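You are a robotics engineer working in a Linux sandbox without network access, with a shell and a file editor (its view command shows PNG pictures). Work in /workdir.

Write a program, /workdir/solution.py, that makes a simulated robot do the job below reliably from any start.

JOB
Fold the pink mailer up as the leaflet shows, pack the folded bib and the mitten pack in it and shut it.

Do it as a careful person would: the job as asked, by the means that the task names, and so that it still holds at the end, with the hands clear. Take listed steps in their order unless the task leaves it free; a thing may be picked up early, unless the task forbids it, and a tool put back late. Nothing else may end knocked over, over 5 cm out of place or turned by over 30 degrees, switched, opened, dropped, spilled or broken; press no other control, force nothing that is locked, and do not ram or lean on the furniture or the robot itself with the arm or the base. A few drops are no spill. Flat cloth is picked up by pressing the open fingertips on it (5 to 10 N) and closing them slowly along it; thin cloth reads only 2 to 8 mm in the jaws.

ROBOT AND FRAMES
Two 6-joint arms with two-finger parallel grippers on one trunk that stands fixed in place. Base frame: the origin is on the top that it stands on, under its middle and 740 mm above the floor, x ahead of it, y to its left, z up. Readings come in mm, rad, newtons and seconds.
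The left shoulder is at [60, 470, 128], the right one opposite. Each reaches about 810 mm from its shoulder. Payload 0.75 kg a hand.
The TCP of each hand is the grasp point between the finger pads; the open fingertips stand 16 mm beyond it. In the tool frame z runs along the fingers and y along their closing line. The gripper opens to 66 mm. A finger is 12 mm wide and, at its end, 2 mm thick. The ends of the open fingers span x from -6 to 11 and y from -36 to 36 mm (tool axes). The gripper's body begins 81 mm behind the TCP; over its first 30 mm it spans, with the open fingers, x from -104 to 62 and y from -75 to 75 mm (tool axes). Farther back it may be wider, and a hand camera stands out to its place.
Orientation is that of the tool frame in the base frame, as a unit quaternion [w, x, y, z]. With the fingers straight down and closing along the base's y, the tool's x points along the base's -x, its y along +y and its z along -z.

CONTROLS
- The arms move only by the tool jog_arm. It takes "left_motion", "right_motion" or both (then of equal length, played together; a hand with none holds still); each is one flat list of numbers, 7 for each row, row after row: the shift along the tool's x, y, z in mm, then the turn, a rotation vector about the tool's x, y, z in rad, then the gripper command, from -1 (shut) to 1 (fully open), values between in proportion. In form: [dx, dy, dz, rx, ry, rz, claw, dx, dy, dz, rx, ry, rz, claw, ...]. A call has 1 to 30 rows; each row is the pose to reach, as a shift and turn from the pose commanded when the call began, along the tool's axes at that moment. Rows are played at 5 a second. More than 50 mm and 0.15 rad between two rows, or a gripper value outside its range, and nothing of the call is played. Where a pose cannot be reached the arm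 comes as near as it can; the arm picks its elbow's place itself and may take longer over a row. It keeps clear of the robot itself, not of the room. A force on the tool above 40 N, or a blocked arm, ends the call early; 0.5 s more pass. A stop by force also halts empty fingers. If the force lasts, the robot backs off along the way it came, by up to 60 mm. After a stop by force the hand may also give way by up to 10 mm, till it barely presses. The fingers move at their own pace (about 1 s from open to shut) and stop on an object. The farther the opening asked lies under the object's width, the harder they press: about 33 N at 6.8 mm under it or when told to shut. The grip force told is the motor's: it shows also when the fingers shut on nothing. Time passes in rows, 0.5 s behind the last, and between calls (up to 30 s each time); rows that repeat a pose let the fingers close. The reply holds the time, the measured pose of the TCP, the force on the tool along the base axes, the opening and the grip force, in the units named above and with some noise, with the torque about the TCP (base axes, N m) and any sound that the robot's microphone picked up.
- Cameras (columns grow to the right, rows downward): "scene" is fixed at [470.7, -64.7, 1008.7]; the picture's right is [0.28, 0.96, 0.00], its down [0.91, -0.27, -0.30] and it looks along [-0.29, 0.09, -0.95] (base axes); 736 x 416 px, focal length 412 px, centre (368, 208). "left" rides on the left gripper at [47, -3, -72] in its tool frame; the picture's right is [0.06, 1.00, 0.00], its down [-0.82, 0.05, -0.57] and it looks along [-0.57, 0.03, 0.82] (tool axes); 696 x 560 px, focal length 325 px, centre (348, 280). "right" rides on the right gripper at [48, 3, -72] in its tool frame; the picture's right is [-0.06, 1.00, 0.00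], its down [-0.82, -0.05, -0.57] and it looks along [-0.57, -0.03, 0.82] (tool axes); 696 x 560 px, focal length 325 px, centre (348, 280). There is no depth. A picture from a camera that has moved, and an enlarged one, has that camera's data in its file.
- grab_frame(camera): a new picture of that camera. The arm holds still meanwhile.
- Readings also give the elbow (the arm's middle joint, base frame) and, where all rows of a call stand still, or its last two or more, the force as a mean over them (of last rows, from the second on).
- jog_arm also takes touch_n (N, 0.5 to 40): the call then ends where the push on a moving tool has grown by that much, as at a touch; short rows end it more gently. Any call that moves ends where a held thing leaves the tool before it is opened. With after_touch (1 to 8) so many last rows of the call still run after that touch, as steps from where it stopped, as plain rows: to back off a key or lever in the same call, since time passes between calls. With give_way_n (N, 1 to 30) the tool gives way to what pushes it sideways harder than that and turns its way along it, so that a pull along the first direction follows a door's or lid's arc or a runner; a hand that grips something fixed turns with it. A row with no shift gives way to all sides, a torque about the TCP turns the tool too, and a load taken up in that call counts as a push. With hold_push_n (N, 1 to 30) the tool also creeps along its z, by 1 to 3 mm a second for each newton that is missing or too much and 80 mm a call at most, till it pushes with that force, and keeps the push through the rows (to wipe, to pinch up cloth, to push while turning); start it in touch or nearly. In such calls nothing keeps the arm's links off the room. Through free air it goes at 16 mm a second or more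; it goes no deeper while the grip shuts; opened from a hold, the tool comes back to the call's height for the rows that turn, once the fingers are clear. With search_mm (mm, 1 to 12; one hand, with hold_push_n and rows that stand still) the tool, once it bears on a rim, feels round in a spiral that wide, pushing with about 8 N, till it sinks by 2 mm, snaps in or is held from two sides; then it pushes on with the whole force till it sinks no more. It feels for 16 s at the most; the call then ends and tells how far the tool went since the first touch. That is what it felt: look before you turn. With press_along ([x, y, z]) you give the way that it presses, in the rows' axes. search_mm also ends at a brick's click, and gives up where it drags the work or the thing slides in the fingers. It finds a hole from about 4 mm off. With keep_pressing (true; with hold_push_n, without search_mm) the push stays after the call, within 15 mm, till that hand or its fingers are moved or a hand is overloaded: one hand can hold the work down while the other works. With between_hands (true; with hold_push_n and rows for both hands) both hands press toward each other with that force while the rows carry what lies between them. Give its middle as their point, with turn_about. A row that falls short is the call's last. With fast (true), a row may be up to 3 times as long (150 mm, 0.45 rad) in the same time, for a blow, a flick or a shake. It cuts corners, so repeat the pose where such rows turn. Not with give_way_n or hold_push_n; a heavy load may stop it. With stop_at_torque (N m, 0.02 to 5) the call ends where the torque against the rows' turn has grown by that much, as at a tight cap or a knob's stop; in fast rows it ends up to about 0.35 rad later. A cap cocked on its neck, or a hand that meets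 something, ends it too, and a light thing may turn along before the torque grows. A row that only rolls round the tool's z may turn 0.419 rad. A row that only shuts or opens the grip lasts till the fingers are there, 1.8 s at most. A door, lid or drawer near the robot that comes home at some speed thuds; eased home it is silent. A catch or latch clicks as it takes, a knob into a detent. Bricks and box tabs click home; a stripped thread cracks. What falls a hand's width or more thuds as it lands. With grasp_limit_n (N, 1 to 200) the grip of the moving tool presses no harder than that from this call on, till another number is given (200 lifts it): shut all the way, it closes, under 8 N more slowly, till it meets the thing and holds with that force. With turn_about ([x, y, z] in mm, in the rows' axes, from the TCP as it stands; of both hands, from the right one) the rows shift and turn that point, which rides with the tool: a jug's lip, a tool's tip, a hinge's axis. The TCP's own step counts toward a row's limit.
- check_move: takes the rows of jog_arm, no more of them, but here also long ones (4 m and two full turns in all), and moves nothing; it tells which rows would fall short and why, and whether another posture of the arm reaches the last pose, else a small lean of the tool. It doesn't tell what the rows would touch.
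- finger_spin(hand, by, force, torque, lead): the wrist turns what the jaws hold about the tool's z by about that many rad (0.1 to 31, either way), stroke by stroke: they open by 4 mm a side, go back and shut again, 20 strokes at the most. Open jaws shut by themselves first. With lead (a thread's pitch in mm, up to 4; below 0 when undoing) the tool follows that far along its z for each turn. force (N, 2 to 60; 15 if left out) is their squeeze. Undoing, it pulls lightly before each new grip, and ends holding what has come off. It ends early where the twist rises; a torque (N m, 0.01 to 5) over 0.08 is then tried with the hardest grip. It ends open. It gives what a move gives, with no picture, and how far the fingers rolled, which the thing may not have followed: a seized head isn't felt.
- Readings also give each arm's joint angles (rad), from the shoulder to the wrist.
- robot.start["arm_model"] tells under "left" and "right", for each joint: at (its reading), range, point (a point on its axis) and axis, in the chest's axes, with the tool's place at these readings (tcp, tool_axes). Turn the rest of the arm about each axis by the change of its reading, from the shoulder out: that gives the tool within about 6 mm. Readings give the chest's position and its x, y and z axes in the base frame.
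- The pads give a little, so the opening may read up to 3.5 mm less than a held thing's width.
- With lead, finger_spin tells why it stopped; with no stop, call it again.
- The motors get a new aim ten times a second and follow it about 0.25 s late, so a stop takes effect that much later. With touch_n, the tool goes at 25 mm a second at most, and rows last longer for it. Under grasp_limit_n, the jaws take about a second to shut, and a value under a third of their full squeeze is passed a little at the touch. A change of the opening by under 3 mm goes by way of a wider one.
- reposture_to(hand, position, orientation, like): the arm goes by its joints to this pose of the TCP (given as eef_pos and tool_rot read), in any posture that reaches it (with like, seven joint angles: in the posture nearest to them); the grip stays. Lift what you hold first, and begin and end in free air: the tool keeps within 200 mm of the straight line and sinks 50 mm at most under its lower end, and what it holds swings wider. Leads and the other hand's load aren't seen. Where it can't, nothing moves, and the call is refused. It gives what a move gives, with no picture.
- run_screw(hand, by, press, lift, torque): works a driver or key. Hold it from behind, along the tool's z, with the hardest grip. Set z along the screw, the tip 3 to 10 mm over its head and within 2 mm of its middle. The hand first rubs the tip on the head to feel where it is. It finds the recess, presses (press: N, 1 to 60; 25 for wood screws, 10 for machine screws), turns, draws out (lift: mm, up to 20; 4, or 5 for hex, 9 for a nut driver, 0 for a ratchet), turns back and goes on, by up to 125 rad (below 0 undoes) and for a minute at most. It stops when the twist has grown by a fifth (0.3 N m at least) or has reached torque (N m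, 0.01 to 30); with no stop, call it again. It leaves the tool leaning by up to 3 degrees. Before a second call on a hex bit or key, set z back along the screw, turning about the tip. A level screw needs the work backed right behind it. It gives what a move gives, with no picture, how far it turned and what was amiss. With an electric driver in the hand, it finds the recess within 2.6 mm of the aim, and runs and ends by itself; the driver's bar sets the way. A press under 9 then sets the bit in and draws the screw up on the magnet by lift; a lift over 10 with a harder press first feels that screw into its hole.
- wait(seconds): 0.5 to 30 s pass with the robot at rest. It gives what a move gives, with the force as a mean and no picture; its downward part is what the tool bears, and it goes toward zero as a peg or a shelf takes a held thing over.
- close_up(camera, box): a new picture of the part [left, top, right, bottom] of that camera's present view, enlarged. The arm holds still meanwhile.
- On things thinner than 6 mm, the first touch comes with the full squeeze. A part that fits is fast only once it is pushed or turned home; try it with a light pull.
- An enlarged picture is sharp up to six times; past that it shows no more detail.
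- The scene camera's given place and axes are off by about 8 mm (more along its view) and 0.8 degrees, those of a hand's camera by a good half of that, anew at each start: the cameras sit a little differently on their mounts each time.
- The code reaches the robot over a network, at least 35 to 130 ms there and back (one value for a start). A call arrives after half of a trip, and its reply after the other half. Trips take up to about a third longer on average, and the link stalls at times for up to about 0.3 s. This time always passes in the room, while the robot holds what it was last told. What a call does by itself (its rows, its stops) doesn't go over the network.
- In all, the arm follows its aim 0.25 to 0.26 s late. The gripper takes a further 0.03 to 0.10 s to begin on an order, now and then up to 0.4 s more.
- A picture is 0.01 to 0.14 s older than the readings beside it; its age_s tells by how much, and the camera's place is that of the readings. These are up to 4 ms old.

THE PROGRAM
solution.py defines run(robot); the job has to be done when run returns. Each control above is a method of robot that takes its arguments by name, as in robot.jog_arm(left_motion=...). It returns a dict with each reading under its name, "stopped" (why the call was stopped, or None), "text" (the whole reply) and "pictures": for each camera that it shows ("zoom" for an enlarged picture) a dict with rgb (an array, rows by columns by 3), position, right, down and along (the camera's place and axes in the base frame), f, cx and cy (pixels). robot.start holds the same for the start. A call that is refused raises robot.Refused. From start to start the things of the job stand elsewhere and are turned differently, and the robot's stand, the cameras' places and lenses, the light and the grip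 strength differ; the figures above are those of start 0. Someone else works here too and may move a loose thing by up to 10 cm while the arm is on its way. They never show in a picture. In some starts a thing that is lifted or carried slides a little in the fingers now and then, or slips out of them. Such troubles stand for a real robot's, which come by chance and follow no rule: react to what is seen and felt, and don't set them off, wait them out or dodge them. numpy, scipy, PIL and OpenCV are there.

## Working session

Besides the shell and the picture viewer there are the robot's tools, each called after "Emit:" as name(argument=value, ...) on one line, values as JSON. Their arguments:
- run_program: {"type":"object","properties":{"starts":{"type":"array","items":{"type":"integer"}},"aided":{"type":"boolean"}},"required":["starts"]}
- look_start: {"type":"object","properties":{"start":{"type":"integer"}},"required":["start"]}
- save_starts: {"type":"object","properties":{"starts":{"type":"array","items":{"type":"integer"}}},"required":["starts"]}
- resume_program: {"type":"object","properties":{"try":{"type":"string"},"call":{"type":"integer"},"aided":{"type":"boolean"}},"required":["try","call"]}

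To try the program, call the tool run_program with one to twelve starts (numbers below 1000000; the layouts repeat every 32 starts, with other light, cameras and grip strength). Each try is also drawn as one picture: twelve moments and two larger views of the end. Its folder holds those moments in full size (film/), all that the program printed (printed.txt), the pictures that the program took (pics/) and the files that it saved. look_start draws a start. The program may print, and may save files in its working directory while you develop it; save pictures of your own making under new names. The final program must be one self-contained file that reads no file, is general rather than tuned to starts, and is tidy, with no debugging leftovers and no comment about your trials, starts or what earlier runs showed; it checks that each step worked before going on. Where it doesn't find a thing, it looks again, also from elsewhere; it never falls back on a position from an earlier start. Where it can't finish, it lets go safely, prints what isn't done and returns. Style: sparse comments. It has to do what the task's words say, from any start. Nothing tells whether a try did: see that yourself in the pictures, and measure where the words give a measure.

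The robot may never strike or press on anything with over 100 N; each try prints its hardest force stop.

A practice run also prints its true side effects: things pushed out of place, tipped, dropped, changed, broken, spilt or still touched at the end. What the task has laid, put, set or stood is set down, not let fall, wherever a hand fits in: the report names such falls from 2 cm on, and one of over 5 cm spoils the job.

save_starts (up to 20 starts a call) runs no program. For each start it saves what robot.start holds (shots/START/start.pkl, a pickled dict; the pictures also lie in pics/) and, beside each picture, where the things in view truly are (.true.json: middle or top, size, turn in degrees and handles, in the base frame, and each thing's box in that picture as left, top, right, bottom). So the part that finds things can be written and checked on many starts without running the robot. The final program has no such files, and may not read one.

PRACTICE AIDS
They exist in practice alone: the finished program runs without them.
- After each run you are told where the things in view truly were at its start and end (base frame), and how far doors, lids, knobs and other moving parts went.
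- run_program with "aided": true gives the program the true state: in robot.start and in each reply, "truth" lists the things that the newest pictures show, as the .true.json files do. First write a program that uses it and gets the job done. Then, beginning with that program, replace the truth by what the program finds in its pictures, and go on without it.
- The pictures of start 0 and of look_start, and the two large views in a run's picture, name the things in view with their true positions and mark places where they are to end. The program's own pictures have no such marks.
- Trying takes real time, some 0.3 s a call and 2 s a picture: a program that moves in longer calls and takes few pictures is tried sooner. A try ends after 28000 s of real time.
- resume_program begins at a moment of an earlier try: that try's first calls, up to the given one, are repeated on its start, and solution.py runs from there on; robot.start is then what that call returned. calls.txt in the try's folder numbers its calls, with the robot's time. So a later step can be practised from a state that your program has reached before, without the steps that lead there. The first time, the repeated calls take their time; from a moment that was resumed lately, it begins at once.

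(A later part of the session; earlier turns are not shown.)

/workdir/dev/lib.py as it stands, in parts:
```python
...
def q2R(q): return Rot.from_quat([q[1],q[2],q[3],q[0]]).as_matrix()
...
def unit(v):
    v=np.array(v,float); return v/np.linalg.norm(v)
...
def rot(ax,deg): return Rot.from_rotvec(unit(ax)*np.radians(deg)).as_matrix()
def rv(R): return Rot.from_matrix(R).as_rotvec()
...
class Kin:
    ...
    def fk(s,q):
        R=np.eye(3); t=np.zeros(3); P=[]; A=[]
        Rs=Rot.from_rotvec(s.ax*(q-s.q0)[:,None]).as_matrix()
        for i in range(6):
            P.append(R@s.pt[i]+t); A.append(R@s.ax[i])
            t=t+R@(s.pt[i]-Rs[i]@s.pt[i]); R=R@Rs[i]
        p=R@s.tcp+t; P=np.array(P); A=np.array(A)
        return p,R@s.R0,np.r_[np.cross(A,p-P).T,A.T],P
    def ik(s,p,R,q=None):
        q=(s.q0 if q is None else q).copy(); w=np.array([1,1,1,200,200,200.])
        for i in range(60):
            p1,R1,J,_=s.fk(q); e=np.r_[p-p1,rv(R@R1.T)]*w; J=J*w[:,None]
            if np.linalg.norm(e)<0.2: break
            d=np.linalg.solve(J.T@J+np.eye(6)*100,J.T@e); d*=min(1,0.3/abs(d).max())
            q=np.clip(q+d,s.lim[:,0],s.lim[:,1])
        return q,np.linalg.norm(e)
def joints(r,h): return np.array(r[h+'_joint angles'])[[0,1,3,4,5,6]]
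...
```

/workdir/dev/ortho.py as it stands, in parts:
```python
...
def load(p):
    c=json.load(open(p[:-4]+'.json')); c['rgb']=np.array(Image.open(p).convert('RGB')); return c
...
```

```bash
cd /workdir; cat > dev/vis.py <<'E'
HALF=[(106.3,0),(107.5,5.4),(112,9.4),(117.2,11),(117.2,85),(115,86.5),(113.5,110),(99.2,135),(61.6,135),(57.7,131),(57.7,86),
 (55.6,95),(55.5,152),(51.2,153),(48.3,219.7),(39.2,219.7),(17.4,219.7),(-17.4,219.7),(-39.2,219.7),(-48.3,219.7),(-51.2,153),(-55.5,152),(-55.6,95),
 (-57.7,86),(-57.7,131),(-61.6,135),(-99.3,135),(-113.6,110.5),(-115.2,86.5),(-120.7,78),(-121.6,86),(-125,95),(-131,104),(-140.4,113.8),(-151,122.6),(-164.8,131.5),
 (-197,131.7),(-216.3,78.5),(-222.7,78),(-223.3,73),(-257,72.8),(-266,71),(-274,66),(-278,59.5),(-279.7,52),(-279.7,0)]
SKIP={9,10,11,15,17,21,22,23,28}
def outline(step=4):
    P=[];T=[]
    for sg in(1,-1):
        segs=[(HALF[i],HALF[i+1]) for i in range(len(HALF)-1) if i not in SKIP]
        for x in(-28.4,28.4):
            segs+=[((x+11.3,79.9),(x-11.3,79.9)),((x-11.3,84.5),(x+11.3,84.5))]
        for a,b in segs:
            a=np.array([a[0],a[1]*sg,3.]); b=np.array([b[0],b[1]*sg,3.]); L=np.linalg.norm(b-a)
            if L<5: continue
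            n=max(1,int(L/step))
            for j in range(n): P.append(a+(b-a)*(j+.5)/n); t=(b-a)/L*sg; T.append([t[1],-t[0],0])
    return np.array(P),np.array(T)
def magenta(rgb):
    f=rgb.astype('f4'); return f[...,0]+f[...,2]-2*f[...,1]
def samp(img,uv):
    return cv2.remap(img,(uv[...,0]-.5).astype('f4'),(uv[...,1]-.5).astype('f4'),cv2.INTER_LINEAR,borderMode=cv2.BORDER_REPLICATE)
def cam_axes(c):
    u,_,v=np.linalg.svd(np.c_[c['right'],c['down'],c['along']]); return u@v
def fit_camera(c,o,B,ranges=(40,30,22,15,10,7,5,4,3,3)):
    """pose of the blank in camera axes"""
    C=cam_axes(c); R=C.T@B; t=C.T@(o-c['position']); P,N=outline()
    M=magenta(c['rgb']); h,w=M.shape; V=c['rgb'].max(2).astype('f4'); level=np.percentile(M,97)
    def pr(X): return X[:,:2]/X[:,2:]*c['f']+[c['cx'],c['cy']]
    for rg in ranges:
        X=P@R.T+t; ok=X[:,2]>30; X=X[ok]; Nn=N[ok]; uv=pr(X); d=pr(X+np.cross([0,0,1],Nn)@R.T*.1)-uv
        n=np.c_[d[:,1],-d[:,0]]; n/=np.linalg.norm(n,axis=1)[:,None]; n*=np.sign(((pr(X+Nn@R.T*.1)-uv)*n).sum(1))[:,None]
        ok=(uv>4).all(1)&(uv<[w-4,h-4]).all(1); X,uv,n=X[ok],uv[ok],n[ok]
        s=np.arange(-rg-1,rg+1.01,.5); G=cv2.GaussianBlur(M,(0,0),max(.8,rg/12))
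        prof=samp(G,uv[:,None]+s[None,:,None]*n[:,None]); g=(prof[:,:-2]-prof[:,2:]); s=s[1:-1]
        k=np.clip((g*np.exp(-.5*(s/rg)**2)).argmax(1),1,len(s)-2); i=np.arange(len(k))
        a,b,e=g[i,k-1],g[i,k],g[i,k+1]; off=s[k]+.25*np.clip((a-e)/np.minimum(a-2*b+e,-1e-6),-2,2)
        out=samp(V,(uv+(off+9)[:,None]*n)[:,None])[:,0]
        good=(b>level*.1/max(1,rg/10))&(out>.33*np.percentile(V,90))
        X,n,off=X[good],n[good],off[good]
        nx=np.c_[n*c['f']/X[:,2:],-(n*X[:,:2]).sum(1)*c['f']/X[:,2]**2]
        m=X.mean(0); J=np.c_[nx,np.cross(X-m,nx)]; x=np.zeros(6)
        for it in range(6):
            r=off-J@x; sc=max(.35,1.5*np.median(abs(r))); W=1/(1+(r/sc/1.5)**2)**2
            H=J.T@(J*W[:,None])/sc**2; x=np.linalg.solve(H+np.diag([1e-2]*3+[300]*3),J.T@(W*off)/sc**2)
        dR=Rot.from_rotvec(x[3:]).as_matrix(); R=dR@R; t=dR@(t-m)+m+x[:3]
    r=off-J@x
    return R,t,dict(n=int((abs(r)<1).sum()),of=int(ok.sum()),med=float(np.median(abs(r))),H=H,m=m)
E
cat > dev/c1.py <<'E'
import sys,pickle,time
exec(open('dev/lib.py').read()); exec(open('dev/vis.py').read())
from PIL import Image
for run in sys.argv[1:]:
    D=pickle.load(open(f'runs/{run}/calib.pkl','rb')); o=np.array([*D['box']['centre'][:2],0.]); B=rot([0,0,1],D['box']['yaw']-90)
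    res=[];ims=[]
    for h,p,R,r,c in D['views']:
        Rb,t,info=fit_camera(c,o,B)
        C=B@Rb.T; pos=o-C@t; C0=cam_axes(c); dR=C@C0.T
        pm=np.array(r[h+'_eef_pos']); Rm=q2R(r[h+'_tool_rot']); tip=pm+Rm@[0,0,16]
        tt=pos+dR@(tip-c['position'])
        print(h[0],info['n'],info['of'],round(info['med'],2),'dcam',pos-c['position'],'dtip',tt-tip,'ang',np.degrees(rv(dR)),'intool',np.degrees(Rm.T@rv(dR)),'cmd',pm-p)
        res.append((h,joints(r,h),pm,Rm,c['position'],C0,pos,C,info,p,R))
        im=c['rgb'].copy(); X=outline()[0]@Rb.T+t; X=X[X[:,2]>20]
        for u in X[:,:2]/X[:,2:]*c['f']+[c['cx'],c['cy']]: cv2.circle(im,(int(u[0]),int(u[1])),1,(0,255,0),-1)
        ims.append(cv2.resize(im,None,fx=.5,fy=.5,interpolation=cv2.INTER_AREA))
    pickle.dump((D['start'],res),open(f'dev/res_{run}.pkl','wb'))
Image.fromarray(np.vstack([np.hstack(ims[i:i+4]) for i in (0,4,22)])).save('/tmp/a.png')
E
python3 dev/c1.py 007_start2
```

```text
l 292 323 0.2 dcam [5.7 9.3 2.5] dtip [6.  5.1 4.6] ang [-2.6  1.1  2.5] intool [ 1.3  2.6 -2.4] cmd [ 0.8  2.2 -3.1]
l 186 282 0.17 dcam [ 3.9 10.  -1.6] dtip [ 1.3 13.2 -5.4] ang [0.9 2.9 1.8] intool [-1.   2.6 -2.1] cmd [  0.2   5.2 -10.9]
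l 242 296 0.22 dcam [6.7 8.5 3.4] dtip [5.1 3.6 5.1] ang [-2.9  1.6  1.8] intool [ 2.2  2.8 -1.4] cmd [-3.9  3.4 -8.2]
l 263 352 0.2 dcam [ 5.9 -0.1 -0.6] dtip [ 3.7 -4.3  2.4] ang [-3.   2.1  0.8] intool [ 3.2 -2.  -0.5] cmd [ -0.5   3.4 -12.8]
l 229 333 0.16 dcam [ 3.7 -2.8 -1.9] dtip [ 1.  -7.6  2.6] ang [-3.3  2.5  0.7] intool [ 0.3 -4.1 -0.6] cmd [-1.2  4.2 -7.9]
l 241 330 0.16 dcam [7.4 8.7 3.4] dtip [2.4 3.4 4.2] ang [-3.1  2.9  0.3] intool [2.6 3.3 0.8] cmd [-2.4  2.1 -8.5]
l 237 311 0.13 dcam [ 4.  -1.4 -0.3] dtip [ 2.9 -4.5  2.4] ang [-2.5  2.   1.2] intool [ 1.8 -2.4 -1.8] cmd [ 0.1  1.1 -7.2]
l 215 290 0.15 dcam [ 4.   0.8 -1.1] dtip [ 0.8 -0.8 -0.7] ang [-1.4  2.8  0.8] intool [ 2.9 -0.7 -1.3] cmd [-1.4  4.3 -7.5]
l 172 246 0.18 dcam [5.  4.6 0.1] dtip [ 1.   2.8 -0.9] ang [-1.5  2.9  1. ] intool [ 3.   1.3 -0.9] cmd [-2.8  3.7 -6.5]
l 141 227 0.14 dcam [ 2.9 10.5  0.8] dtip [-2.2 10.2 -2.7] ang [-0.6  3.5  0.5] intool [ 0.2  3.5 -0.7] cmd [-0.4  5.3 -8.1]
l 285 394 0.18 dcam [ 3.6 10.4  7.3] dtip [0.6 3.9 9.4] ang [-3.7  1.9  0.7] intool [-0.1  4.2  0.1] cmd [-2.3  2.4 -9.4]
l 208 264 0.19 dcam [3.  9.5 4.8] dtip [-2.5  5.1  4.2] ang [-2.5  3.2  0.2] intool [-0.5  4.  -0.1] cmd [-1.3  3.5 -9.5]
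l 159 244 0.21 dcam [4.8 9.1 4.3] dtip [-1.4  5.8  2.9] ang [-2.   3.6  0.5] intool [ 0.7  4.1 -0.1] cmd [  0.5  -0.6 -13.2]
l 192 231 0.15 dcam [ 4.5 10.8 -4.7] dtip [ 1.7 13.8 -8.3] ang [0.5 2.8 2. ] intool [-1.9  0.8 -2.8] cmd [ 0.9  2.  -7. ]
l 205 304 0.15 dcam [2.3 9.  5. ] dtip [-2.   3.7  5.8] ang [-2.9  2.5  1. ] intool [-1.1  3.6 -1.4] cmd [-3.1  3.2 -9.7]
l 159 248 0.14 dcam [ 6.9 -0.   0.2] dtip [ 4.3 -4.1  2.8] ang [-2.7  2.3  0.9] intool [ 3.2 -1.8 -0.4] cmd [-1.4  3.9 -7.4]
l 233 274 0.18 dcam [6.7 5.3 1.3] dtip [6.4 2.4 2.8] ang [-2.7  1.3  1.8] intool [ 3.   0.5 -1.8] cmd [-1.5  0.4 -5.8]
l 212 279 0.25 dcam [5.2 8.5 2.4] dtip [0.5 5.8 1.7] ang [-1.8  2.9  1.3] intool [ 0.5  3.  -2. ] cmd [-0.9  4.9 -8.2]
l 219 271 0.16 dcam [6.2 5.  1. ] dtip [3.4 1.5 1.7] ang [-2.6  2.2  0.9] intool [ 3.3  0.9 -1. ] cmd [-1.  -0.8 -8.2]
l 161 212 0.22 dcam [6.5 8.6 0.4] dtip [5.7 6.6 0.9] ang [-1.9  1.4  2.5] intool [ 1.7  1.2 -2.7] cmd [-2.5  0.3 -8.2]
l 238 326 0.19 dcam [-0.  10.2  5.8] dtip [-5.1  5.4  5.7] ang [-2.9  3.1 -0.6] intool [-2.   3.8  0.6] cmd [ 0.7  2.8 -9. ]
l 187 242 0.25 dcam [6.8 7.4 1.7] dtip [5.4 4.2 2.5] ang [-2.3  1.6  2.1] intool [ 2.4  1.6 -2. ] cmd [ -2.8   0.7 -10.4]
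r 156 236 0.15 dcam [-4.6  4.  -7. ] dtip [ -1.2  -1.4 -12.6] ang [-4.2 -4.5  1.8] intool [ 4.8  3.8 -1.9] cmd [ -1.8  -5.1 -10. ]
r 183 264 0.21 dcam [ -6.3   7.6 -11.3] dtip [ 1.   7.6 -6.2] ang [-1.5 -6.1  2.1] intool [ 1.8 -5.  -4.1] cmd [  1.7  -0.9 -13.7]
r 187 229 0.19 dcam [-12.9   7.4  -7.2] dtip [-9.   8.7 -3.4] ang [-1.9 -4.8  3.6] intool [ 0.2 -1.3 -6.2] cmd [ -3.3  -0.2 -10.7]
r 216 283 0.28 dcam [ -6.8  10.7 -15.9] dtip [  2.8   4.  -15.3] ang [-4.  -5.6  0.5] intool [ 1.7 -6.6 -1.1] cmd [ -4.   -2.3 -10.3]
r 174 258 0.2 dcam [-2.9  4.5 -5. ] dtip [ 1.8 -0.3 -9.6] ang [-3.3 -5.1  2. ] intool [ 4.2  4.1 -2.4] cmd [ -2.4  -0.3 -14.5]
r 190 236 0.23 dcam [-3.8  9.1 -0.8] dtip [ 0.5  7.7 -0.9] ang [-1.7 -5.3  2.8] intool [ 4.4  1.8 -4. ] cmd [  0.9  -1.8 -15.4]
r 122 177 0.15 dcam [-4.4 10.7 -9.6] dtip [ 6.1  7.2 -4.6] ang [-2.5 -6.6  0.7] intool [-4.6 -5.2 -1.2] cmd [ -4.7  -2.8 -11. ]
r 233 301 0.21 dcam [-3.5  7.5 -1.8] dtip [ 4.5  2.9 -4.7] ang [-2.8 -5.6  1. ] intool [ 4.4  4.4 -0.9] cmd [ -2.5   1.2 -17.4]
r 188 283 0.21 dcam [-3.8  5.  -4.4] dtip [  2.2  -0.8 -11.7] ang [-4.3 -4.7  0.2] intool [1.4 6.2 0.3] cmd [ -1.3  -3.5 -10.9]
r 188 268 0.22 dcam [ -9.2   7.  -10.1] dtip [ -3.6  -1.1 -16.9] ang [-5.3 -4.6  1.2] intool [6.9 0.7 1.6] cmd [ -2.3   0.5 -18. ]
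r 212 354 0.16 dcam [-3.6  4.1 -5.2] dtip [ -0.  -3. -13.] ang [-4.8 -4.1  1.5] intool [ 1.8  6.3 -0.5] cmd [ -1.9  -1.5 -18.3]
r 189 254 0.14 dcam [-3.8 10.1 -0.1] dtip [-2.   9.9  0.3] ang [-1.4 -4.8  3.9] intool [ 3.8  0.6 -5. ] cmd [  0.5  -2.6 -13.3]
r 174 221 0.26 dcam [-2.7  8.4 -3.5] dtip [ 6.3  3.9 -3.2] ang [-3.  -6.1 -0.6] intool [-6.8  0.5  0.5] cmd [ -3.5  -0.7 -10.9]
r 222 292 0.23 dcam [-3.3  7.1 -3.4] dtip [ 4.3  2.8 -5.3] ang [-2.8 -5.6  1.2] intool [ 5.7  2.7 -1.2] cmd [ -2.5   1.1 -15.1]
r 182 225 0.24 dcam [ -5.9   9.8 -11.3] dtip [ 2.6  6.6 -7.1] ang [-2.8 -5.9  1.4] intool [ 1.  -5.6 -3.6] cmd [  2.5  -1.3 -14.3]
r 146 244 0.18 dcam [ -8.6  14.5 -18.6] dtip [  1.1   6.5 -19.5] ang [-4.6 -5.5 -0.6] intool [ 1.9 -6.7  1.9] cmd [ -3.2  -1.2 -10.6]
r 133 208 0.18 dcam [ -4.3  11.8 -13.2] dtip [ 5.6  8.6 -7.1] ang [-2.  -6.8 -0.3] intool [-2.4 -6.6  0.3] cmd [ -1.   -3.3 -24.9]
r 86 315 0.17 dcam [ 7.7 -0.6  5.5] dtip [ 5.5 -7.6  1.5] ang [-4.5  0.4  1.8] intool [2.4 4.2 0.6] cmd [ -2.1  -0.1 -16.2]
r 228 319 0.17 dcam [-1.8  5.1 -2.7] dtip [ 2.2 -0.4 -7.8] ang [-3.7 -4.6  2.1] intool [ 3.1  4.8 -2.7] cmd [  1.9  -2.4 -13.6]
r 157 224 0.21 dcam [-7.   8.1 -8.9] dtip [  1.2   1.3 -12. ] ang [-4.2 -5.4  0.4] intool [6.8 0.2 0.8] cmd [ -4.4  -1.6 -10.2]
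r 237 319 0.15 dcam [-3.9 11.2  1.6] dtip [-3.5 11.5  2. ] ang [-1.  -4.8  3.9] intool [ 3.2  0.1 -5.4] cmd [ 1.9 -1.5 -9.6]
r 174 239 0.23 dcam [ -5.7   5.4 -11.9] dtip [  0.6   1.3 -12. ] ang [-3.4 -5.3  1.7] intool [ 5.4 -2.4 -2.8] cmd [-4.5 -3.2 -9.2]
```

View /tmp/a.png

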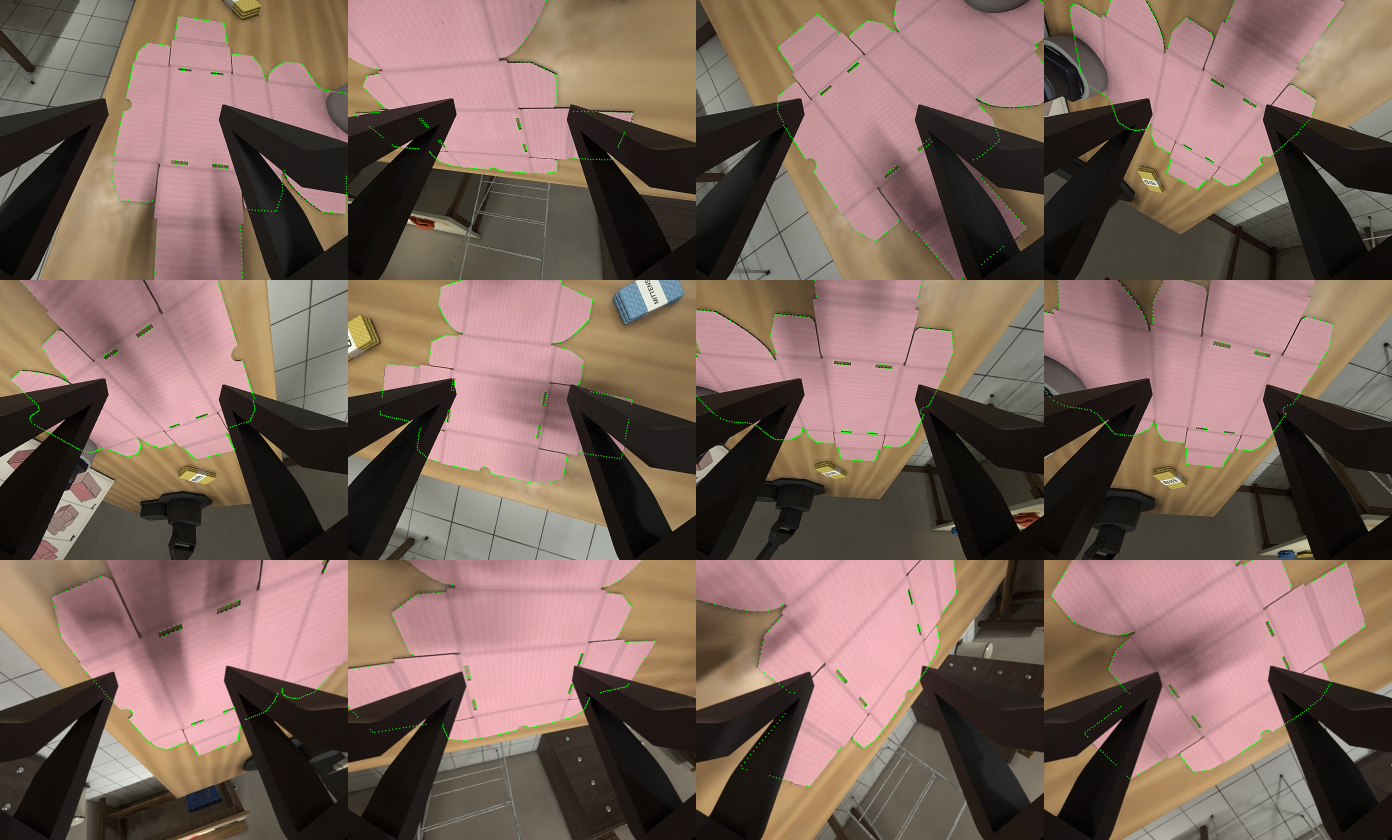

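```bash
cd /workdir; python3 dev/c1.py 007_start6 | awk '{print $1,$2,$3,$4}' | tr '\n' ';'; cat > dev/c2.py <<'E'
import sys,pickle
exec(open('dev/lib.py').read())
from scipy.optimize import least_squares
np.set_printoptions(precision=2)
def grav(K,q):
    p,R,J,P=K.fk(q); A=J[3:].T
    pts=[(1,(P[1]+P[2])/2,1.4),(2,P[2]*.5+P[4]*.5,1.0),(3,P[4],.45),(5,p-R[:,2]*115,1.0)]
    tau=np.zeros(6)
    for last,c,m in pts:
        for i in range(last+1): tau[i]+=A[i]@np.cross((c-P[i])/1000,[0,0,-9.81*m])
    return tau
for run in sys.argv[1:]:
    st,res=pickle.load(open(f'dev/res_{run}.pkl','rb'))
    for h in('left','right'):
        K=Kin(st['arm_model'][h],np.array(st['chest position']))
        V=[r for r in res if r[0]==h and r[8]['n']>.5*r[8]['of']]
        e=np.array([np.r_[K.fk(r[1])[0]-r[2],np.degrees(rv(K.fk(r[1])[1]@r[3].T))] for r in V]); print(run,h,len(V),'fk',e.std(0))
        Q=np.array([r[1] for r in V]); TAU=np.array([grav(K,q) for q in Q]); qm=Q.mean(0)
        prev=[K.q0]+[r[1] for r in res if r[0]==h]; idx=[i for i,r in enumerate([r for r in res if r[0]==h]) if r[8]['n']>.5*r[8]['of']]
        SG=np.sign(Q-np.array([prev[i] for i in idx]))
        def resid(x,feats):
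            out=[]
            for i,r in enumerate(V):
                dq=x[9:15].copy()
                for k,F in enumerate(feats): dq=dq+x[15+6*k:21+6*k]*F[i]
                p0,R0=K.fk(r[1])[:2]; p1,R1=K.fk(r[1]+np.radians(dq))[:2]
                dR=R1@R0.T; pt=r[2]+p1-p0; Rt=dR@r[3]
                cam=pt+Rt@(r[3].T@(r[4]-r[2])+x[:3]); C=Rt@Rot.from_rotvec(np.radians(x[3:6])).as_matrix()@r[3].T@r[5]
                Z=rot([0,0,1],x[8]); o=np.array([200,0,0]); pos=o+Z@(r[6]-o)+[x[6],x[7],0]
                out.append(np.r_[cam-pos,np.degrees(rv(C@(Z@r[7]).T))*3])
            return np.r_[np.ravel(out),x[6:9]*2,x[9:]*.02]
        for name,feats in(('off',[]),('grav',[TAU]),('gain',[Q-qm]),('grav+gain',[TAU,Q-qm]),('grav+dir',[TAU,SG]),('grav+sgn',[TAU,np.tanh(TAU/.1)]),('grav+sincos',[TAU,np.sin(Q),np.cos(Q)])):
            s=least_squares(resid,np.zeros(15+6*len(feats)),args=(feats,),max_nfev=6)
            print(' ',name,s.fun[:6*len(V)].reshape(-1,6).std(0)/[1,1,1,3,3,3],'cam',s.x[:6],'\n      ',*s.x[9:].reshape(-1,6))
E
python3 dev/c2.py 007_start2 007_start6
```

```text
l 335 389 0.17;l 203 274 0.19;l 282 365 0.18;l 265 375 0.15;l 237 322 0.16;l 230 373 0.17;l 249 319 0.19;l 162 241 0.23;l 149 226 0.23;l 254 331 0.19;l 162 248 0.24;l 175 225 0.22;l 303 394 0.16;l 155 232 0.14;l 205 252 0.22;l 248 322 0.15;l 216 284 0.26;l 252 322 0.17;l 192 250 0.18;l 113 180 0.2;l 209 282 0.16;l 135 224 0.2;r 280 355 0.22;r 172 226 0.18;r 223 285 0.25;r 243 321 0.21;r 169 242 0.19;r 213 288 0.21;r 178 244 0.19;r 243 322 0.18;r 204 264 0.2;r 164 238 0.16;r 151 200 0.21;r 175 241 0.16;r 188 234 0.2;r 181 243 0.26;r 316 394 0.19;r 214 265 0.22;r 129 206 0.17;r 254 338 0.16;r 225 299 0.14;r 132 204 0.18;r 156 234 0.21;r 238 294 0.17;007_start2 left 22 fk [0.28 0.21 0.3  0.05 0.08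 0.05]
  off [0.66 0.51 0.5  0.1  0.13 0.06] cam [-3.41  8.14 -0.46 -0.52 -0.14  3.9 ] 
       [-1.54 -0.35  0.71  4.21 -0.26  2.24]
  grav [0.64 0.47 0.49 0.1  0.1  0.09] cam [-3.49  8.17 -0.86 -0.53 -0.15  3.85] 
       [-1.52 -0.34 -0.69  4.14 -0.33  2.18] [-0.   -0.    0.27 -0.31 -0.03 -0.04]
  gain [0.57 0.45 0.42 0.08 0.11 0.12] cam [-3.8   8.09  0.7  -0.52 -0.15  3.77] 
       [-1.58 -0.57  0.77  4.18 -0.11  2.18] [ 0.55  0.19 -0.01  0.11 -0.14 -0.01]
  grav+gain [0.57 0.43 0.43 0.08 0.1  0.12] cam [-3.86  8.08  0.81 -0.52 -0.15  3.73] 
       [-1.57 -0.72  0.29  4.1  -0.09  2.16] [ 0.    0.02  0.08 -0.3   0.12 -0.46] [ 0.58  0.08  0.05 -0.04 -0.1  -0.  ]
  grav+dir [0.59 0.47 0.45 0.09 0.11 0.11] cam [-3.47  8.21 -0.62 -0.53 -0.14  3.86] 
       [-1.54 -0.4  -0.03  4.15 -0.3   2.19] [ 0.    0.    0.14 -0.21  0.05 -0.15] [ 0.04 -0.01 -0.04  0.02 -0.01 -0.  ]
  grav+sgn [0.63 0.47 0.49 0.1  0.1  0.09] cam [-3.5   8.17 -0.86 -0.53 -0.15  3.85] 
       [-1.51 -0.17 -0.35  4.14 -0.34  2.18] [-0.   -0.    0.27 -0.38  0.11 -0.05] [-0.   -0.17 -0.35  0.02 -0.03 -0.45]
  grav+sincos [0.54 0.43 0.42 0.08 0.1  0.13] cam [-3.89  7.88  0.77 -0.51 -0.16  3.54] 
       [-1.27 -0.9   0.16  4.31  0.04  1.95] [ 0.   -0.02  0.12 -0.59  0.12 -0.3 ] [ 0.09  0.47 -0.08 -0.3  -0.17  0.  ] [-0.64  0.44 -0.03 -0.21  0.07  0.04]
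007_start2 right 21 fk [0.36 0.23 0.25 0.07 0.06 0.08]
  off [0.62 0.64 1.26 0.28 0.15 0.13] cam [ 1.59 -1.27 -1.53 -0.22 -0.43 -4.56] 
       [ 2.37  1.2  -0.53 -6.72 -0.6   6.36]
  grav [0.72 0.69 0.93 0.22 0.24 0.14] cam [ 1.76 -0.56 -2.6  -0.27 -0.46 -3.96] 
       [ 2.4   2.17 -2.58 -6.86 -0.65  5.88] [ 0.   -0.06  0.32 -0.63  0.62  0.01]
  gain [0.64 0.54 1.09 0.21 0.2  0.15] cam [ 2.21 -0.23 -5.32 -0.22 -0.49 -3.12] 
       [ 2.44  1.9  -0.9  -6.74 -0.86  4.9 ] [-0.96 -0.67 -0.07  0.37 -0.06 -0.03]
  grav+gain [0.61 0.54 0.9  0.2  0.2  0.16] cam [ 1.92  2.25 -4.59 -0.22 -0.47 -0.21] 
       [ 2.43  3.71 -4.54 -6.84 -0.74  2.  ] [-0.   -0.17  0.63 -0.71 -0.29 -0.02] [-0.81  0.81  0.21 -0.11 -0.07 -0.01]
  grav+dir [0.71 0.71 0.89 0.19 0.22 0.12] cam [ 1.79 -0.26 -3.31 -0.25 -0.48 -3.63] 
       [ 2.39  2.26 -2.98 -6.86 -0.72  5.53] [ 0.   -0.06  0.4  -0.63  0.24 -0.02] [-0.06 -0.05 -0.04  0.01 -0.08 -0.  ]
  grav+sgn [0.71 0.67 0.95 0.22 0.22 0.14] cam [ 1.75 -0.71 -2.58 -0.26 -0.48 -4.1 ] 
       [ 2.41  1.1  -1.04 -6.87 -0.63  6.04] [-0.   -0.06  0.23 -1.31 -0.27 -0.13] [-0.    1.1  -1.04  0.22  0.25 -1.21]
  grav+sincos [0.6  0.58 0.72 0.19 0.19 0.12] cam [ 2.11  1.98 -5.04 -0.22 -0.44 -0.39] 
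       [ 1.4   1.19 -1.59 -7.12 -2.2   2.12] [-0.    0.3   0.24 -0.6  -0.2  -0.05] [ 0.46 -3.79 -0.86  0.04  1.38 -0.03] [ 1.36 -1.12 -0.28  0.28  0.6   0.13]
007_start6 left 22 fk [0.28 0.2  0.27 0.07 0.06 0.06]
  off [0.39 0.45 0.3  0.1  0.06 0.05] cam [-3.51 -3.17 -1.09  0.28 -0.41 -2.64] 
       [ 0.25  0.33 -0.49 -0.19  0.03 -4.08]
  grav [0.39 0.45 0.29 0.1  0.06 0.05] cam [-3.5  -3.12 -1.07  0.26 -0.4  -2.62] 
       [ 0.25  0.28 -0.64 -0.13  0.01 -4.07] [ 0.    0.    0.03  0.19 -0.1  -0.02]
  gain [0.35 0.44 0.3  0.1  0.05 0.06] cam [-3.61 -3.15 -0.9   0.28 -0.41 -2.65] 
       [ 0.24  0.22 -0.35 -0.19 -0.02 -4.08] [ 0.2  -0.07 -0.12  0.01 -0.1  -0.02]
  grav+gain [0.35 0.44 0.27 0.09 0.05 0.05] cam [-3.52 -3.07 -1.24  0.27 -0.4  -2.54] 
       [ 0.25  0.91 -0.44 -0.15 -0.05 -4.  ] [ 0.   -0.06  0.02  0.11 -0.16 -0.06] [ 0.13  0.3  -0.19  0.05 -0.15 -0.02]
  grav+dir [0.39 0.44 0.27 0.1  0.06 0.05] cam [-3.51 -3.11 -1.11  0.26 -0.4  -2.62] 
       [ 0.25  0.31 -0.64 -0.14  0.   -4.07] [-0.   -0.    0.03  0.15 -0.09  0.03] [-0.    0.   -0.02 -0.01 -0.02 -0.  ]
  grav+sgn [0.38 0.44 0.29 0.1  0.06 0.05] cam [-3.51 -3.13 -1.07  0.26 -0.4  -2.63] 
       [ 0.25  0.14 -0.34 -0.16  0.03 -4.08] [ 0.    0.    0.04  0.21  0.21 -0.03] [-0.    0.14 -0.34 -0.03 -0.08 -0.35]
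  grav+sincos [0.35 0.42 0.26 0.09 0.05 0.05] cam [-3.5  -3.   -1.19  0.27 -0.4  -2.45] 
       [ 0.41  0.29 -0.24 -0.24 -0.14 -3.89] [-0.    0.09  0.02  0.27 -0.13  0.09] [-0.09 -1.27 -0.29  0.19  0.01 -0.05] [-0.19 -0.55  0.16  0.06  0.2   0.02]
007_start6 right 22 fk [0.26 0.2  0.19 0.07 0.05 0.06]
  off [0.92 0.51 0.97 0.18 0.14 0.06] cam [ 7.15 -5.39 -8.75  0.42 -0.24 -1.49] 
       [-0.67  0.37  0.08  1.74  0.1   1.06]
  grav [0.81 0.49 0.82 0.15 0.12 0.12] cam [ 7.41 -4.63 -9.11  0.46 -0.1  -0.5 ] 
       [-0.64  0.52 -1.92  1.59 -0.04  0.14] [ 0.   -0.02  0.38 -0.58  0.06  0.06]
  gain [0.82 0.55 0.88 0.14 0.11 0.15] cam [ 7.   -4.14 -7.87  0.46 -0.2  -0.2 ] 
       [-0.65  0.24  0.08  1.68  0.23 -0.11] [ 0.37 -0.07 -0.04  0.26 -0.27  0.02]
  grav+gain [0.79 0.55 0.8  0.14 0.11 0.13] cam [ 7.13 -3.43 -7.78  0.46 -0.13  0.76] 
       [-0.66  0.7  -1.99  1.64  0.22 -1.09] [-0.   -0.07  0.38  0.05 -0.05  0.02] [ 0.34  0.77  0.16  0.28 -0.11  0.01]
  grav+dir [0.81 0.52 0.75 0.15 0.11 0.12] cam [ 7.39 -4.36 -8.75  0.45 -0.1  -0.24] 
       [-0.66  0.46 -1.87  1.58  0.04 -0.11] [-0.   -0.02  0.36 -0.5   0.06  0.04] [ 0.04  0.04  0.05  0.01 -0.01 -0.04]
  grav+sgn [0.78 0.5  0.83 0.12 0.14 0.12] cam [ 7.39 -4.53 -9.15  0.43 -0.11 -0.43] 
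       [-0.63  0.27 -1.04  1.58 -0.08  0.09] [-0.   -0.02  0.41 -0.61 -1.31  0.06] [ 0.    0.27 -1.04  0.02  0.34  0.61]
  grav+sincos [0.75 0.56 0.8  0.13 0.12 0.13] cam [ 6.98 -3.54 -7.36  0.47 -0.16  0.68] 
       [-0.42  0.28 -1.66  1.89 -1.56 -1.03] [-0.   -0.05  0.36 -0.21 -0.4   0.03] [ 0.    0.63 -0.35  0.07  1.58  0.11] [-0.54  0.32 -0.06 -0.33  1.18  0.01]
```

```bash
cd /workdir; python3 - <<'E'
import pickle,numpy as np,cv2
exec(open('dev/lib.py').read())
from PIL import Image
rows=[]
for run in('007_start2','007_start6'):
    D=pickle.load(open(f'runs/{run}/calib.pkl','rb')); row=[]
    for k in(4,26):
        h,p,R,r,c=D['views'][k]; pm=np.array(r[h+'_eef_pos']); Rm=q2R(r[h+'_tool_rot'])
        print(h,r[h+'_grip_width'],Rm.T@(c['position']-pm),(Rm.T@np.c_[c['right'],c['down'],c['along']]).round(3).tolist(),c['f'])
        im=np.hstack([c['rgb'][180:270,190:270],c['rgb'][180:270,430:510]])
        row.append(cv2.resize((255*(im/255.)**.6).astype('u1'),None,fx=4,fy=4,interpolation=cv2.INTER_CUBIC))
    rows.append(np.hstack(row))
Image.fromarray(np.vstack(rows)).save('/tmp/a.png')
E
```

```text
left 66.1 [ 47.9  -3.4 -72.1] [[0.059, -0.817, -0.573], [0.998, 0.049, 0.033], [0.001, -0.574, 0.819]] 325.3
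right 66.0 [ 47.2   3.7 -72.2] [[-0.061, -0.817, -0.574], [0.998, -0.05, -0.035], [0.0, -0.575, 0.818]] 325.3
left 66.0 [ 47.9  -3.7 -72.5] [[0.059, -0.818, -0.573], [0.998, 0.048, 0.034], [-0.0, -0.574, 0.819]] 325.3
right 66.0 [ 46.4   2.6 -72.1] [[-0.058, -0.818, -0.573], [0.998, -0.047, -0.034], [0.001, -0.574, 0.819]] 325.3
```

View /tmp/a.png

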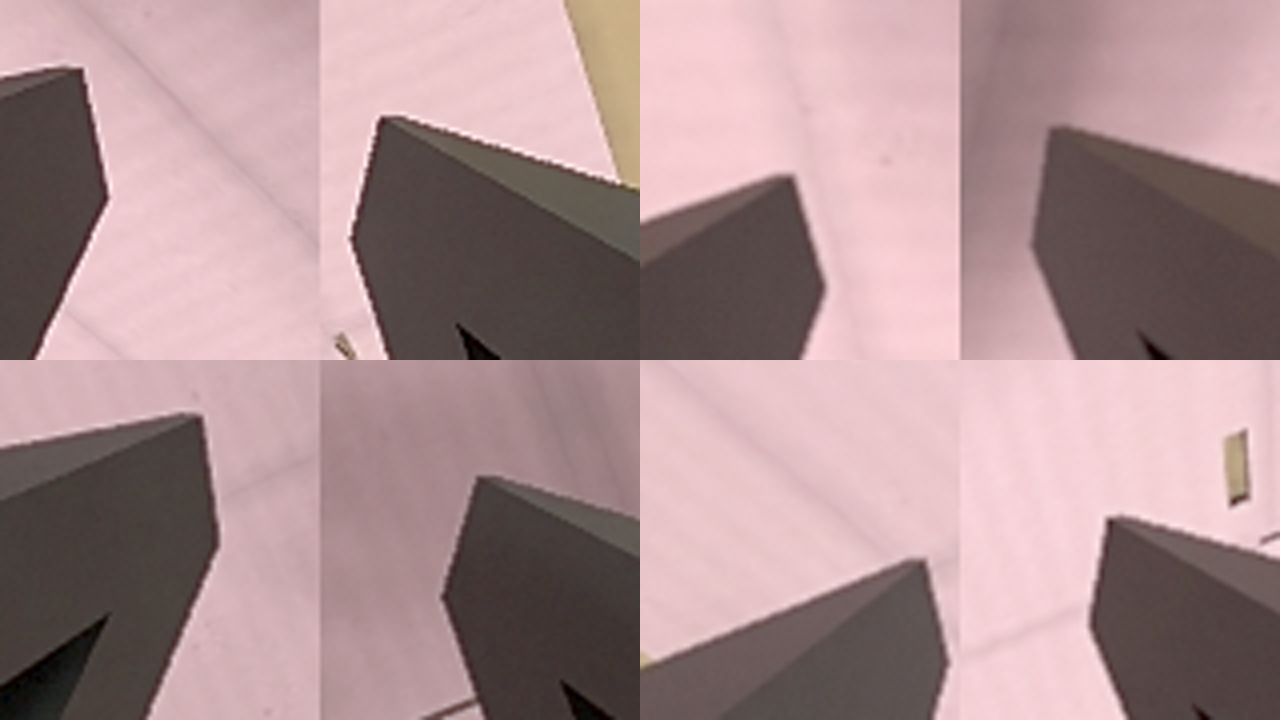

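```bash
cd /workdir; cat >> dev/vis.py <<'E'
def finger_corners(pics):
    """the two inner corners of each open fingertip, in pixels"""
    V=np.sort(np.array([cv2.GaussianBlur(c['rgb'][...,0].astype('f4'),(0,0),.7) for c in pics]),axis=0)[-max(1,len(pics)//3):].mean(0)
    h,w=V.shape; dark=V<.5*(np.median(V[150:280,300:400])+np.percentile(V[280:420],10))
    lab=cv2.connectedComponents(cv2.morphologyEx(dark.astype('u1'),cv2.MORPH_OPEN,np.ones((3,3))))[1]; out=[]
    for sg in(-1,1):
        side=np.zeros_like(dark); side[130:340,(120,w//2)[sg>0]:(w//2,w-120)[sg>0]]=True
        k=np.bincount(lab[side&(lab>0)]).argmax(); y,x=np.nonzero(side&(lab==k)); p=np.c_[x,y]+.5
        a=p[(p@[sg*.6,.8]).argmin()]; near=p[np.linalg.norm(p-a,axis=1)<60]; b=near[(near@[sg*.99,.13]).argmin()]
        def line(p0,p1,n):
            for it in range(2):
                q=p0+np.linspace(0,1,14)[:,None]*(p1-p0); s=np.arange(-7,7.01,.25); t=unit(p1-p0); nn=np.array([t[1],-t[0]]); nn*=np.sign(nn@n)
                g=np.diff(samp(V,q[:,None]+s[None,:,None]*nn),axis=1); g=np.maximum(g-.5*g.max(1,keepdims=True),0)
                off=(g*(s[1:]-.125)).sum(1)/g.sum(1); c=np.polyfit(np.linspace(0,1,14),off,1)
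                p0,p1=p0+c[1]*nn,p1+c.sum()*nn
            return np.cross([*p0,1],[*p1,1])
        tip=line(a+(b-a)*.2,a+(b-a)*.8,[-sg,0]); top=line(a+[sg*12,2],a+[sg*45,11],[0,-1]); low=line(b+[sg*3,7],b+[sg*18,42],[-sg,0])
        for l in(top,low): v=np.cross(tip,l); out.append(v[:2]/v[2])
    return np.array(out)
E
cat > dev/c3.py <<'E'
import sys,pickle
exec(open('dev/lib.py').read()); exec(open('dev/vis.py').read())
exec(open('dev/c2.py').read().split('for run in')[0])
S=[]
for run in('007_start2','007_start6'):
    D=pickle.load(open(f'runs/{run}/calib.pkl','rb')); st,res=pickle.load(open(f'dev/res_{run}.pkl','rb'))
    for h in('left','right'):
        pics=[v[4] for v in D['views'] if v[0]==h]; fc=finger_corners(pics); print(fc.ravel(),abs(finger_corners(pics[:6])-fc).max())
        K=Kin(st['arm_model'][h],np.array(st['chest position'])); V=[r for r in res if r[0]==h and r[8]['n']>.5*r[8]['of']]
        S.append((K,V,fc,np.array([grav(K,r[1]) for r in V])))
def one(x,y,s,extra):
    K,V,fc,TAU=s; out=[]
    for i,r in enumerate(V):
        dq=x[9:15]+x[15:21]*TAU[i]
        p0,R0=K.fk(r[1])[:2]; p1,R1=K.fk(r[1]+np.radians(dq))[:2]
        dR=R1@R0.T; pt=r[2]+p1-p0; Rt=dR@r[3]; cp=r[3].T@(r[4]-r[2])+x[:3]; cR=Rot.from_rotvec(np.radians(x[3:6])).as_matrix()@r[3].T@r[5]
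        cam=pt+Rt@cp; C=Rt@cR
        Z=Rot.from_rotvec(np.radians([x[21],x[22],x[8]])).as_matrix(); o=np.array([200,0,0]); pos=o+Z@(r[6]-o)+[x[6],x[7],x[23]]
        m=r[8]['m']; Cm=Z@r[7]
        out.append(np.r_[cam+C@m-(pos+Cm@m*(1+x[24]/100)),np.degrees(rv(C@Cm.T))*4])
    P=np.array([[y[0],-y[4],y[1]],[y[2],-y[5],y[3]],[y[0],y[4],y[1]],[y[2],y[5],y[3]]]); X=(P-cp)@cR
    uv=X[:,:2]/X[:,2:]*325.3+[348,280]
    return np.ravel(out),np.r_[(uv-fc).ravel()*2,x[3:6]*.5,x[6:9]*1,x[15:21]*np.array([9,.5,.5,.5,.5,9]),x[21:25]*extra]
for extra in(100,.1):
    def f(z): return np.concatenate([np.concatenate(one(z[6+25*i:31+25*i],z[:6],s,extra)) for i,s in enumerate(S)]+[(z[4:6]-33)*1])
    s=least_squares(f,np.r_[7,16,-3,16,33,33,np.zeros(100)],max_nfev=6); print('corners',s.x[:6])
    for i in range(4):
        x=s.x[6+25*i:31+25*i]; a,b=one(x,s.x[:6],S[i],extra); print(a.reshape(-1,6).std(0),'px',b[:8]/2,'\n  cam',x[:6],'box',x[6:9],'q',x[9:15],'\n  g',x[15:21],'tilt,z,scale',x[21:])
E
python3 dev/c3.py
```

```text
[210.38 195.62 217.47 229.23 445.15 207.56 437.52 239.75] 0.055602470989697395
[228.13 222.28 236.84 252.16 452.65 210.42 447.93 241.69] 0.16059473245823597
[240.51 192.39 245.22 225.5  469.66 207.76 460.36 239.37] 0.026199474841632764
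[261.12 228.2  267.52 255.67 466.96 217.66 461.98 246.45] 0.07079242597609436
corners [ 7.64 18.37 -2.82 17.87 34.29 34.05]
[0.33 0.36 0.32 0.32 0.46 0.24] px [ 0.21  0.07 -0.3   0.16  0.11  0.11 -0.25 -0.05] 
  cam [-3.86  5.01 -0.23 -0.56 -0.09  0.11] box [ 0.26 -0.97  0.2 ] q [-1.55 -0.46  0.07  4.15 -0.2  -1.57] 
  g [ 0.    0.01  0.1  -0.25  0.08  0.  ] tilt,z,scale [0. 0. 0. 0.]
[0.59 0.88 0.76 0.56 0.36 0.28] px [-0.18 -0.17  0.01  0.07 -0.24 -0.12 -0.16 -0.01] 
  cam [ 1.3   1.25 -1.42 -0.18 -0.36 -0.31] box [-1.09 -4.14  1.16] q [ 2.26  1.33 -0.59 -6.54 -0.79  1.27] 
  g [-0.   -0.03  0.08 -0.13  0.17 -0.  ] tilt,z,scale [ 0.01  0.   -0.   -0.  ]
[0.34 0.29 0.19 0.39 0.3  0.2 ] px [ 0.04 -0.08 -0.19 -0.08  0.32 -0.03  0.04 -0.17] 
  cam [-2.63 -0.97 -1.92  0.3  -0.43 -0.37] box [ 0.16 -0.58  0.11] q [ 0.27  0.61 -0.75 -0.14  0.04 -1.87] 
  g [ 0.   -0.01  0.01  0.18 -0.07  0.  ] tilt,z,scale [ 0. -0.  0. -0.]
[0.5  0.76 0.56 0.41 0.59 0.33] px [-0.01  0.12  0.18  0.02 -0.22  0.19 -0.04  0.03] 
  cam [ 6.98 -4.3  -8.57  0.47 -0.07  0.04] box [0.33 0.81 0.71] q [-0.87  0.45 -0.83  1.73  0.08 -0.79] 
  g [-0.   -0.01  0.15 -0.36  0.08  0.  ] tilt,z,scale [0.   0.01 0.   0.  ]
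corners [ 7.83 17.65 -2.55 17.31 33.75 33.57]
[0.18 0.23 0.16 0.28 0.36 0.18] px [ 0.21 -0.01 -0.27  0.1   0.13  0.03 -0.21 -0.1 ] 
  cam [-4.33  5.08  0.46 -0.51 -0.05  0.13] box [ 0.03 -0.29  0.5 ] q [-1.61  0.04  0.04  4.32 -0.22 -1.33] 
  g [ 0.    0.02  0.1   0.07 -0.06  0.  ] tilt,z,scale [ 0.35  0.55 -3.27  0.47]
[0.35 0.43 0.27 0.45 0.32 0.45] px [-0.2  -0.1   0.01  0.14 -0.15 -0.03 -0.09  0.04] 
  cam [ 0.89  0.94 -0.64 -0.29 -0.39 -0.37] box [-0.41 -1.61  0.6 ] q [ 1.98  0.24  0.3  -6.   -0.87  1.5 ] 
  g [ 0.   -0.02 -0.05 -0.5  -0.17  0.  ] tilt,z,scale [1.26 0.27 7.55 0.19]
[0.29 0.21 0.21 0.38 0.3  0.21] px [ 0.22  0.01 -0.05 -0.01  0.22  0.04 -0.07 -0.12] 
  cam [-3.02 -0.92 -1.3   0.29 -0.39 -0.37] box [ 0.01 -0.07  0.11] q [ 0.27  0.64 -0.56 -0.14  0.02 -1.87] 
  g [ 0.   -0.   -0.    0.36 -0.01  0.  ] tilt,z,scale [ 0.21  0.03 -1.96 -0.07]
[0.34 0.23 0.25 0.3  0.4  0.22] px [-0.19  0.05 -0.03 -0.01 -0.18  0.09 -0.02 -0.06] 
  cam [ 6.27 -4.53 -7.66  0.35 -0.02 -0.01] box [0.09 0.2  0.21] q [-0.91  0.82 -0.13  2.04  0.04 -0.35] 
  g [0.   0.01 0.03 0.11 0.09 0.  ] tilt,z,scale [-0.22  0.76 -3.8   0.34]
```

```bash
cd /workdir; cat > dev/c4.py <<'E'
import sys,pickle
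exec(open('dev/c2.py').read().split('for run in')[0])
for run in('007_start2','007_start6'):
    st,res=pickle.load(open(f'dev/res_{run}.pkl','rb'))
    for h in('left','right'):
        K=Kin(st['arm_model'][h],np.array(st['chest position'])); V=[r for r in res if r[0]==h]
        Q=np.array([K.ik(r[2],r[3],r[1])[0] for r in V]); QC=np.array([K.ik(r[9],r[10],r[1])[0] for r in V]); T=np.array([grav(K,q) for q in Q])
        E=np.degrees(Q-QC)[1:]; S=np.sign(np.diff(QC,axis=0)); T=T[1:]
        print(run,h)
        for j in range(6):
            A=np.c_[np.ones(len(E)),S[:,j],T[:,j]]; c=np.linalg.lstsq(A,E[:,j],rcond=1e-3)[0]; print('  ',j,c,(E[:,j]-A@c).std().round(2),E[:,j].std().round(2),T[:,j].mean().round(2),T[:,j].std().round(2))
print(np.c_[E,S].round(2))
E
python3 dev/c4.py
```

```text
007_start2 left
   0 [ 0.03 -0.19  0.  ] 0.09 0.21 0.0 0.0
   1 [ 0.06 -0.53  0.09] 0.11 0.43 8.32 2.15
   2 [-0.37 -0.41  0.18] 0.09 0.41 5.51 0.19
   3 [-0.2  -0.19  0.01] 0.19 0.27 -0.21 0.21
   4 [-0.05 -0.06  0.55] 0.11 0.15 0.03 0.11
   5 [ 0.06 -0.33 -0.  ] 0.26 0.42 -0.0 0.0
007_start2 right
   0 [ 0.08 -0.22  0.  ] 0.15 0.27 0.0 0.0
   1 [-0.07 -0.72  0.11] 0.12 0.62 11.02 2.19
   2 [-2.5  -0.39  0.55] 0.24 0.47 5.6 0.16
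   3 [0.08 0.02 0.99] 0.19 0.28 -0.14 0.21
   4 [-0.01 -0.07  0.38] 0.2 0.23 0.06 0.18
   5 [-0.05 -0.28  0.  ] 0.16 0.33 -0.0 0.0
007_start6 left
   0 [ 0.01 -0.3   0.  ] 0.07 0.31 0.0 0.0
   1 [ 0.56 -0.61  0.06] 0.24 0.61 11.11 1.95
   2 [-0.01 -0.32  0.08] 0.17 0.36 5.64 0.22
   3 [-0.04 -0.06  0.48] 0.13 0.17 -0.27 0.14
   4 [ 0.02 -0.1   0.74] 0.16 0.22 0.07 0.13
   5 [ 0.05 -0.25 -0.  ] 0.16 0.3 0.0 0.0
007_start6 right
   0 [ 0.01 -0.35  0.  ] 0.11 0.36 0.0 0.0
   1 [ 0.03 -0.37  0.1 ] 0.12 0.34 5.91 1.83
   2 [-0.28 -0.45  0.15] 0.12 0.43 5.34 0.3
   3 [-0.02 -0.11  0.71] 0.16 0.34 -0.09 0.27
   4 [ 0.07 -0.14  0.32] 0.13 0.22 0.02 0.19
   5 [-0.02 -0.34  0.  ] 0.18 0.39 -0.0 0.0
[[-0.1   1.11 -0.02  0.08  0.1   0.29  1.   -1.    1.   -1.   -1.   -1.  ]
 [ 0.25  0.39  0.79 -0.31  0.05  0.29 -1.    1.   -1.    1.    1.   -1.  ]
 [-0.4   0.57  0.92  0.16 -0.04 -0.55  1.    1.   -1.   -1.    1.    1.  ]
 [-0.16  0.92  0.11  0.02  0.28  0.63  1.   -1.    1.   -1.   -1.   -1.  ]
 [ 0.52  0.28  0.94 -0.47 -0.    0.58 -1.    1.   -1.    1.    1.   -1.  ]
 [-0.36  0.2   1.17 -0.4  -0.33 -0.47  1.    1.   -1.    1.    1.    1.  ]
 [-0.43  0.3   0.13  0.51  0.17 -0.41  1.   -1.    1.   -1.   -1.    1.  ]
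 [ 0.33  0.17  1.1  -0.19 -0.12 -0.33 -1.    1.   -1.    1.    1.    1.  ]
 [-0.4   0.18  0.12  0.39  0.13 -0.49  1.    1.    1.   -1.   -1.    1.  ]
 [ 0.27  0.66 -0.02 -0.43  0.32  0.52 -1.   -1.    1.    1.   -1.   -1.  ]
 [-0.54  0.05  1.12  0.49 -0.16  0.06  1.    1.   -1.   -1.    1.   -1.  ]
 [ 0.46  0.43  0.81 -0.55 -0.06  0.18 -1.    1.   -1.    1.    1.   -1.  ]
 [-0.28  0.4   0.85 -0.16  0.19 -0.21  1.    1.   -1.   -1.   -1.    1.  ]
 [ 0.29  0.36  0.96 -0.41 -0.16 -0.28 -1.    1.   -1.    1.    1.    1.  ]
 [-0.23  0.92  0.08 -0.17  0.41  0.03  1.   -1.    1.   -1.   -1.    1.  ]
 [-0.5   0.2   1.06  0.29 -0.14  0.1   1.    1.   -1.   -1.    1.   -1.  ]
 [ 0.38  1.07  1.24 -0.32 -0.08 -0.4  -1.   -1.   -1.    1.    1.    1.  ]
 [ 0.3   0.77  0.16 -0.43 -0.23  0.12 -1.   -1.    1.    1.    1.   -1.  ]
 [-0.34  0.36  0.77  0.3   0.47 -0.45  1.    1.   -1.   -1.   -1.    1.  ]
 [ 0.35  1.16  0.89  0.02  0.28 -0.47 -1.   -1.   -1.    1.    1.    1.  ]
 [ 0.38  0.31  0.85 -0.44 -0.17  0.47 -1.    1.   -1.    1.    1.   -1.  ]]
```

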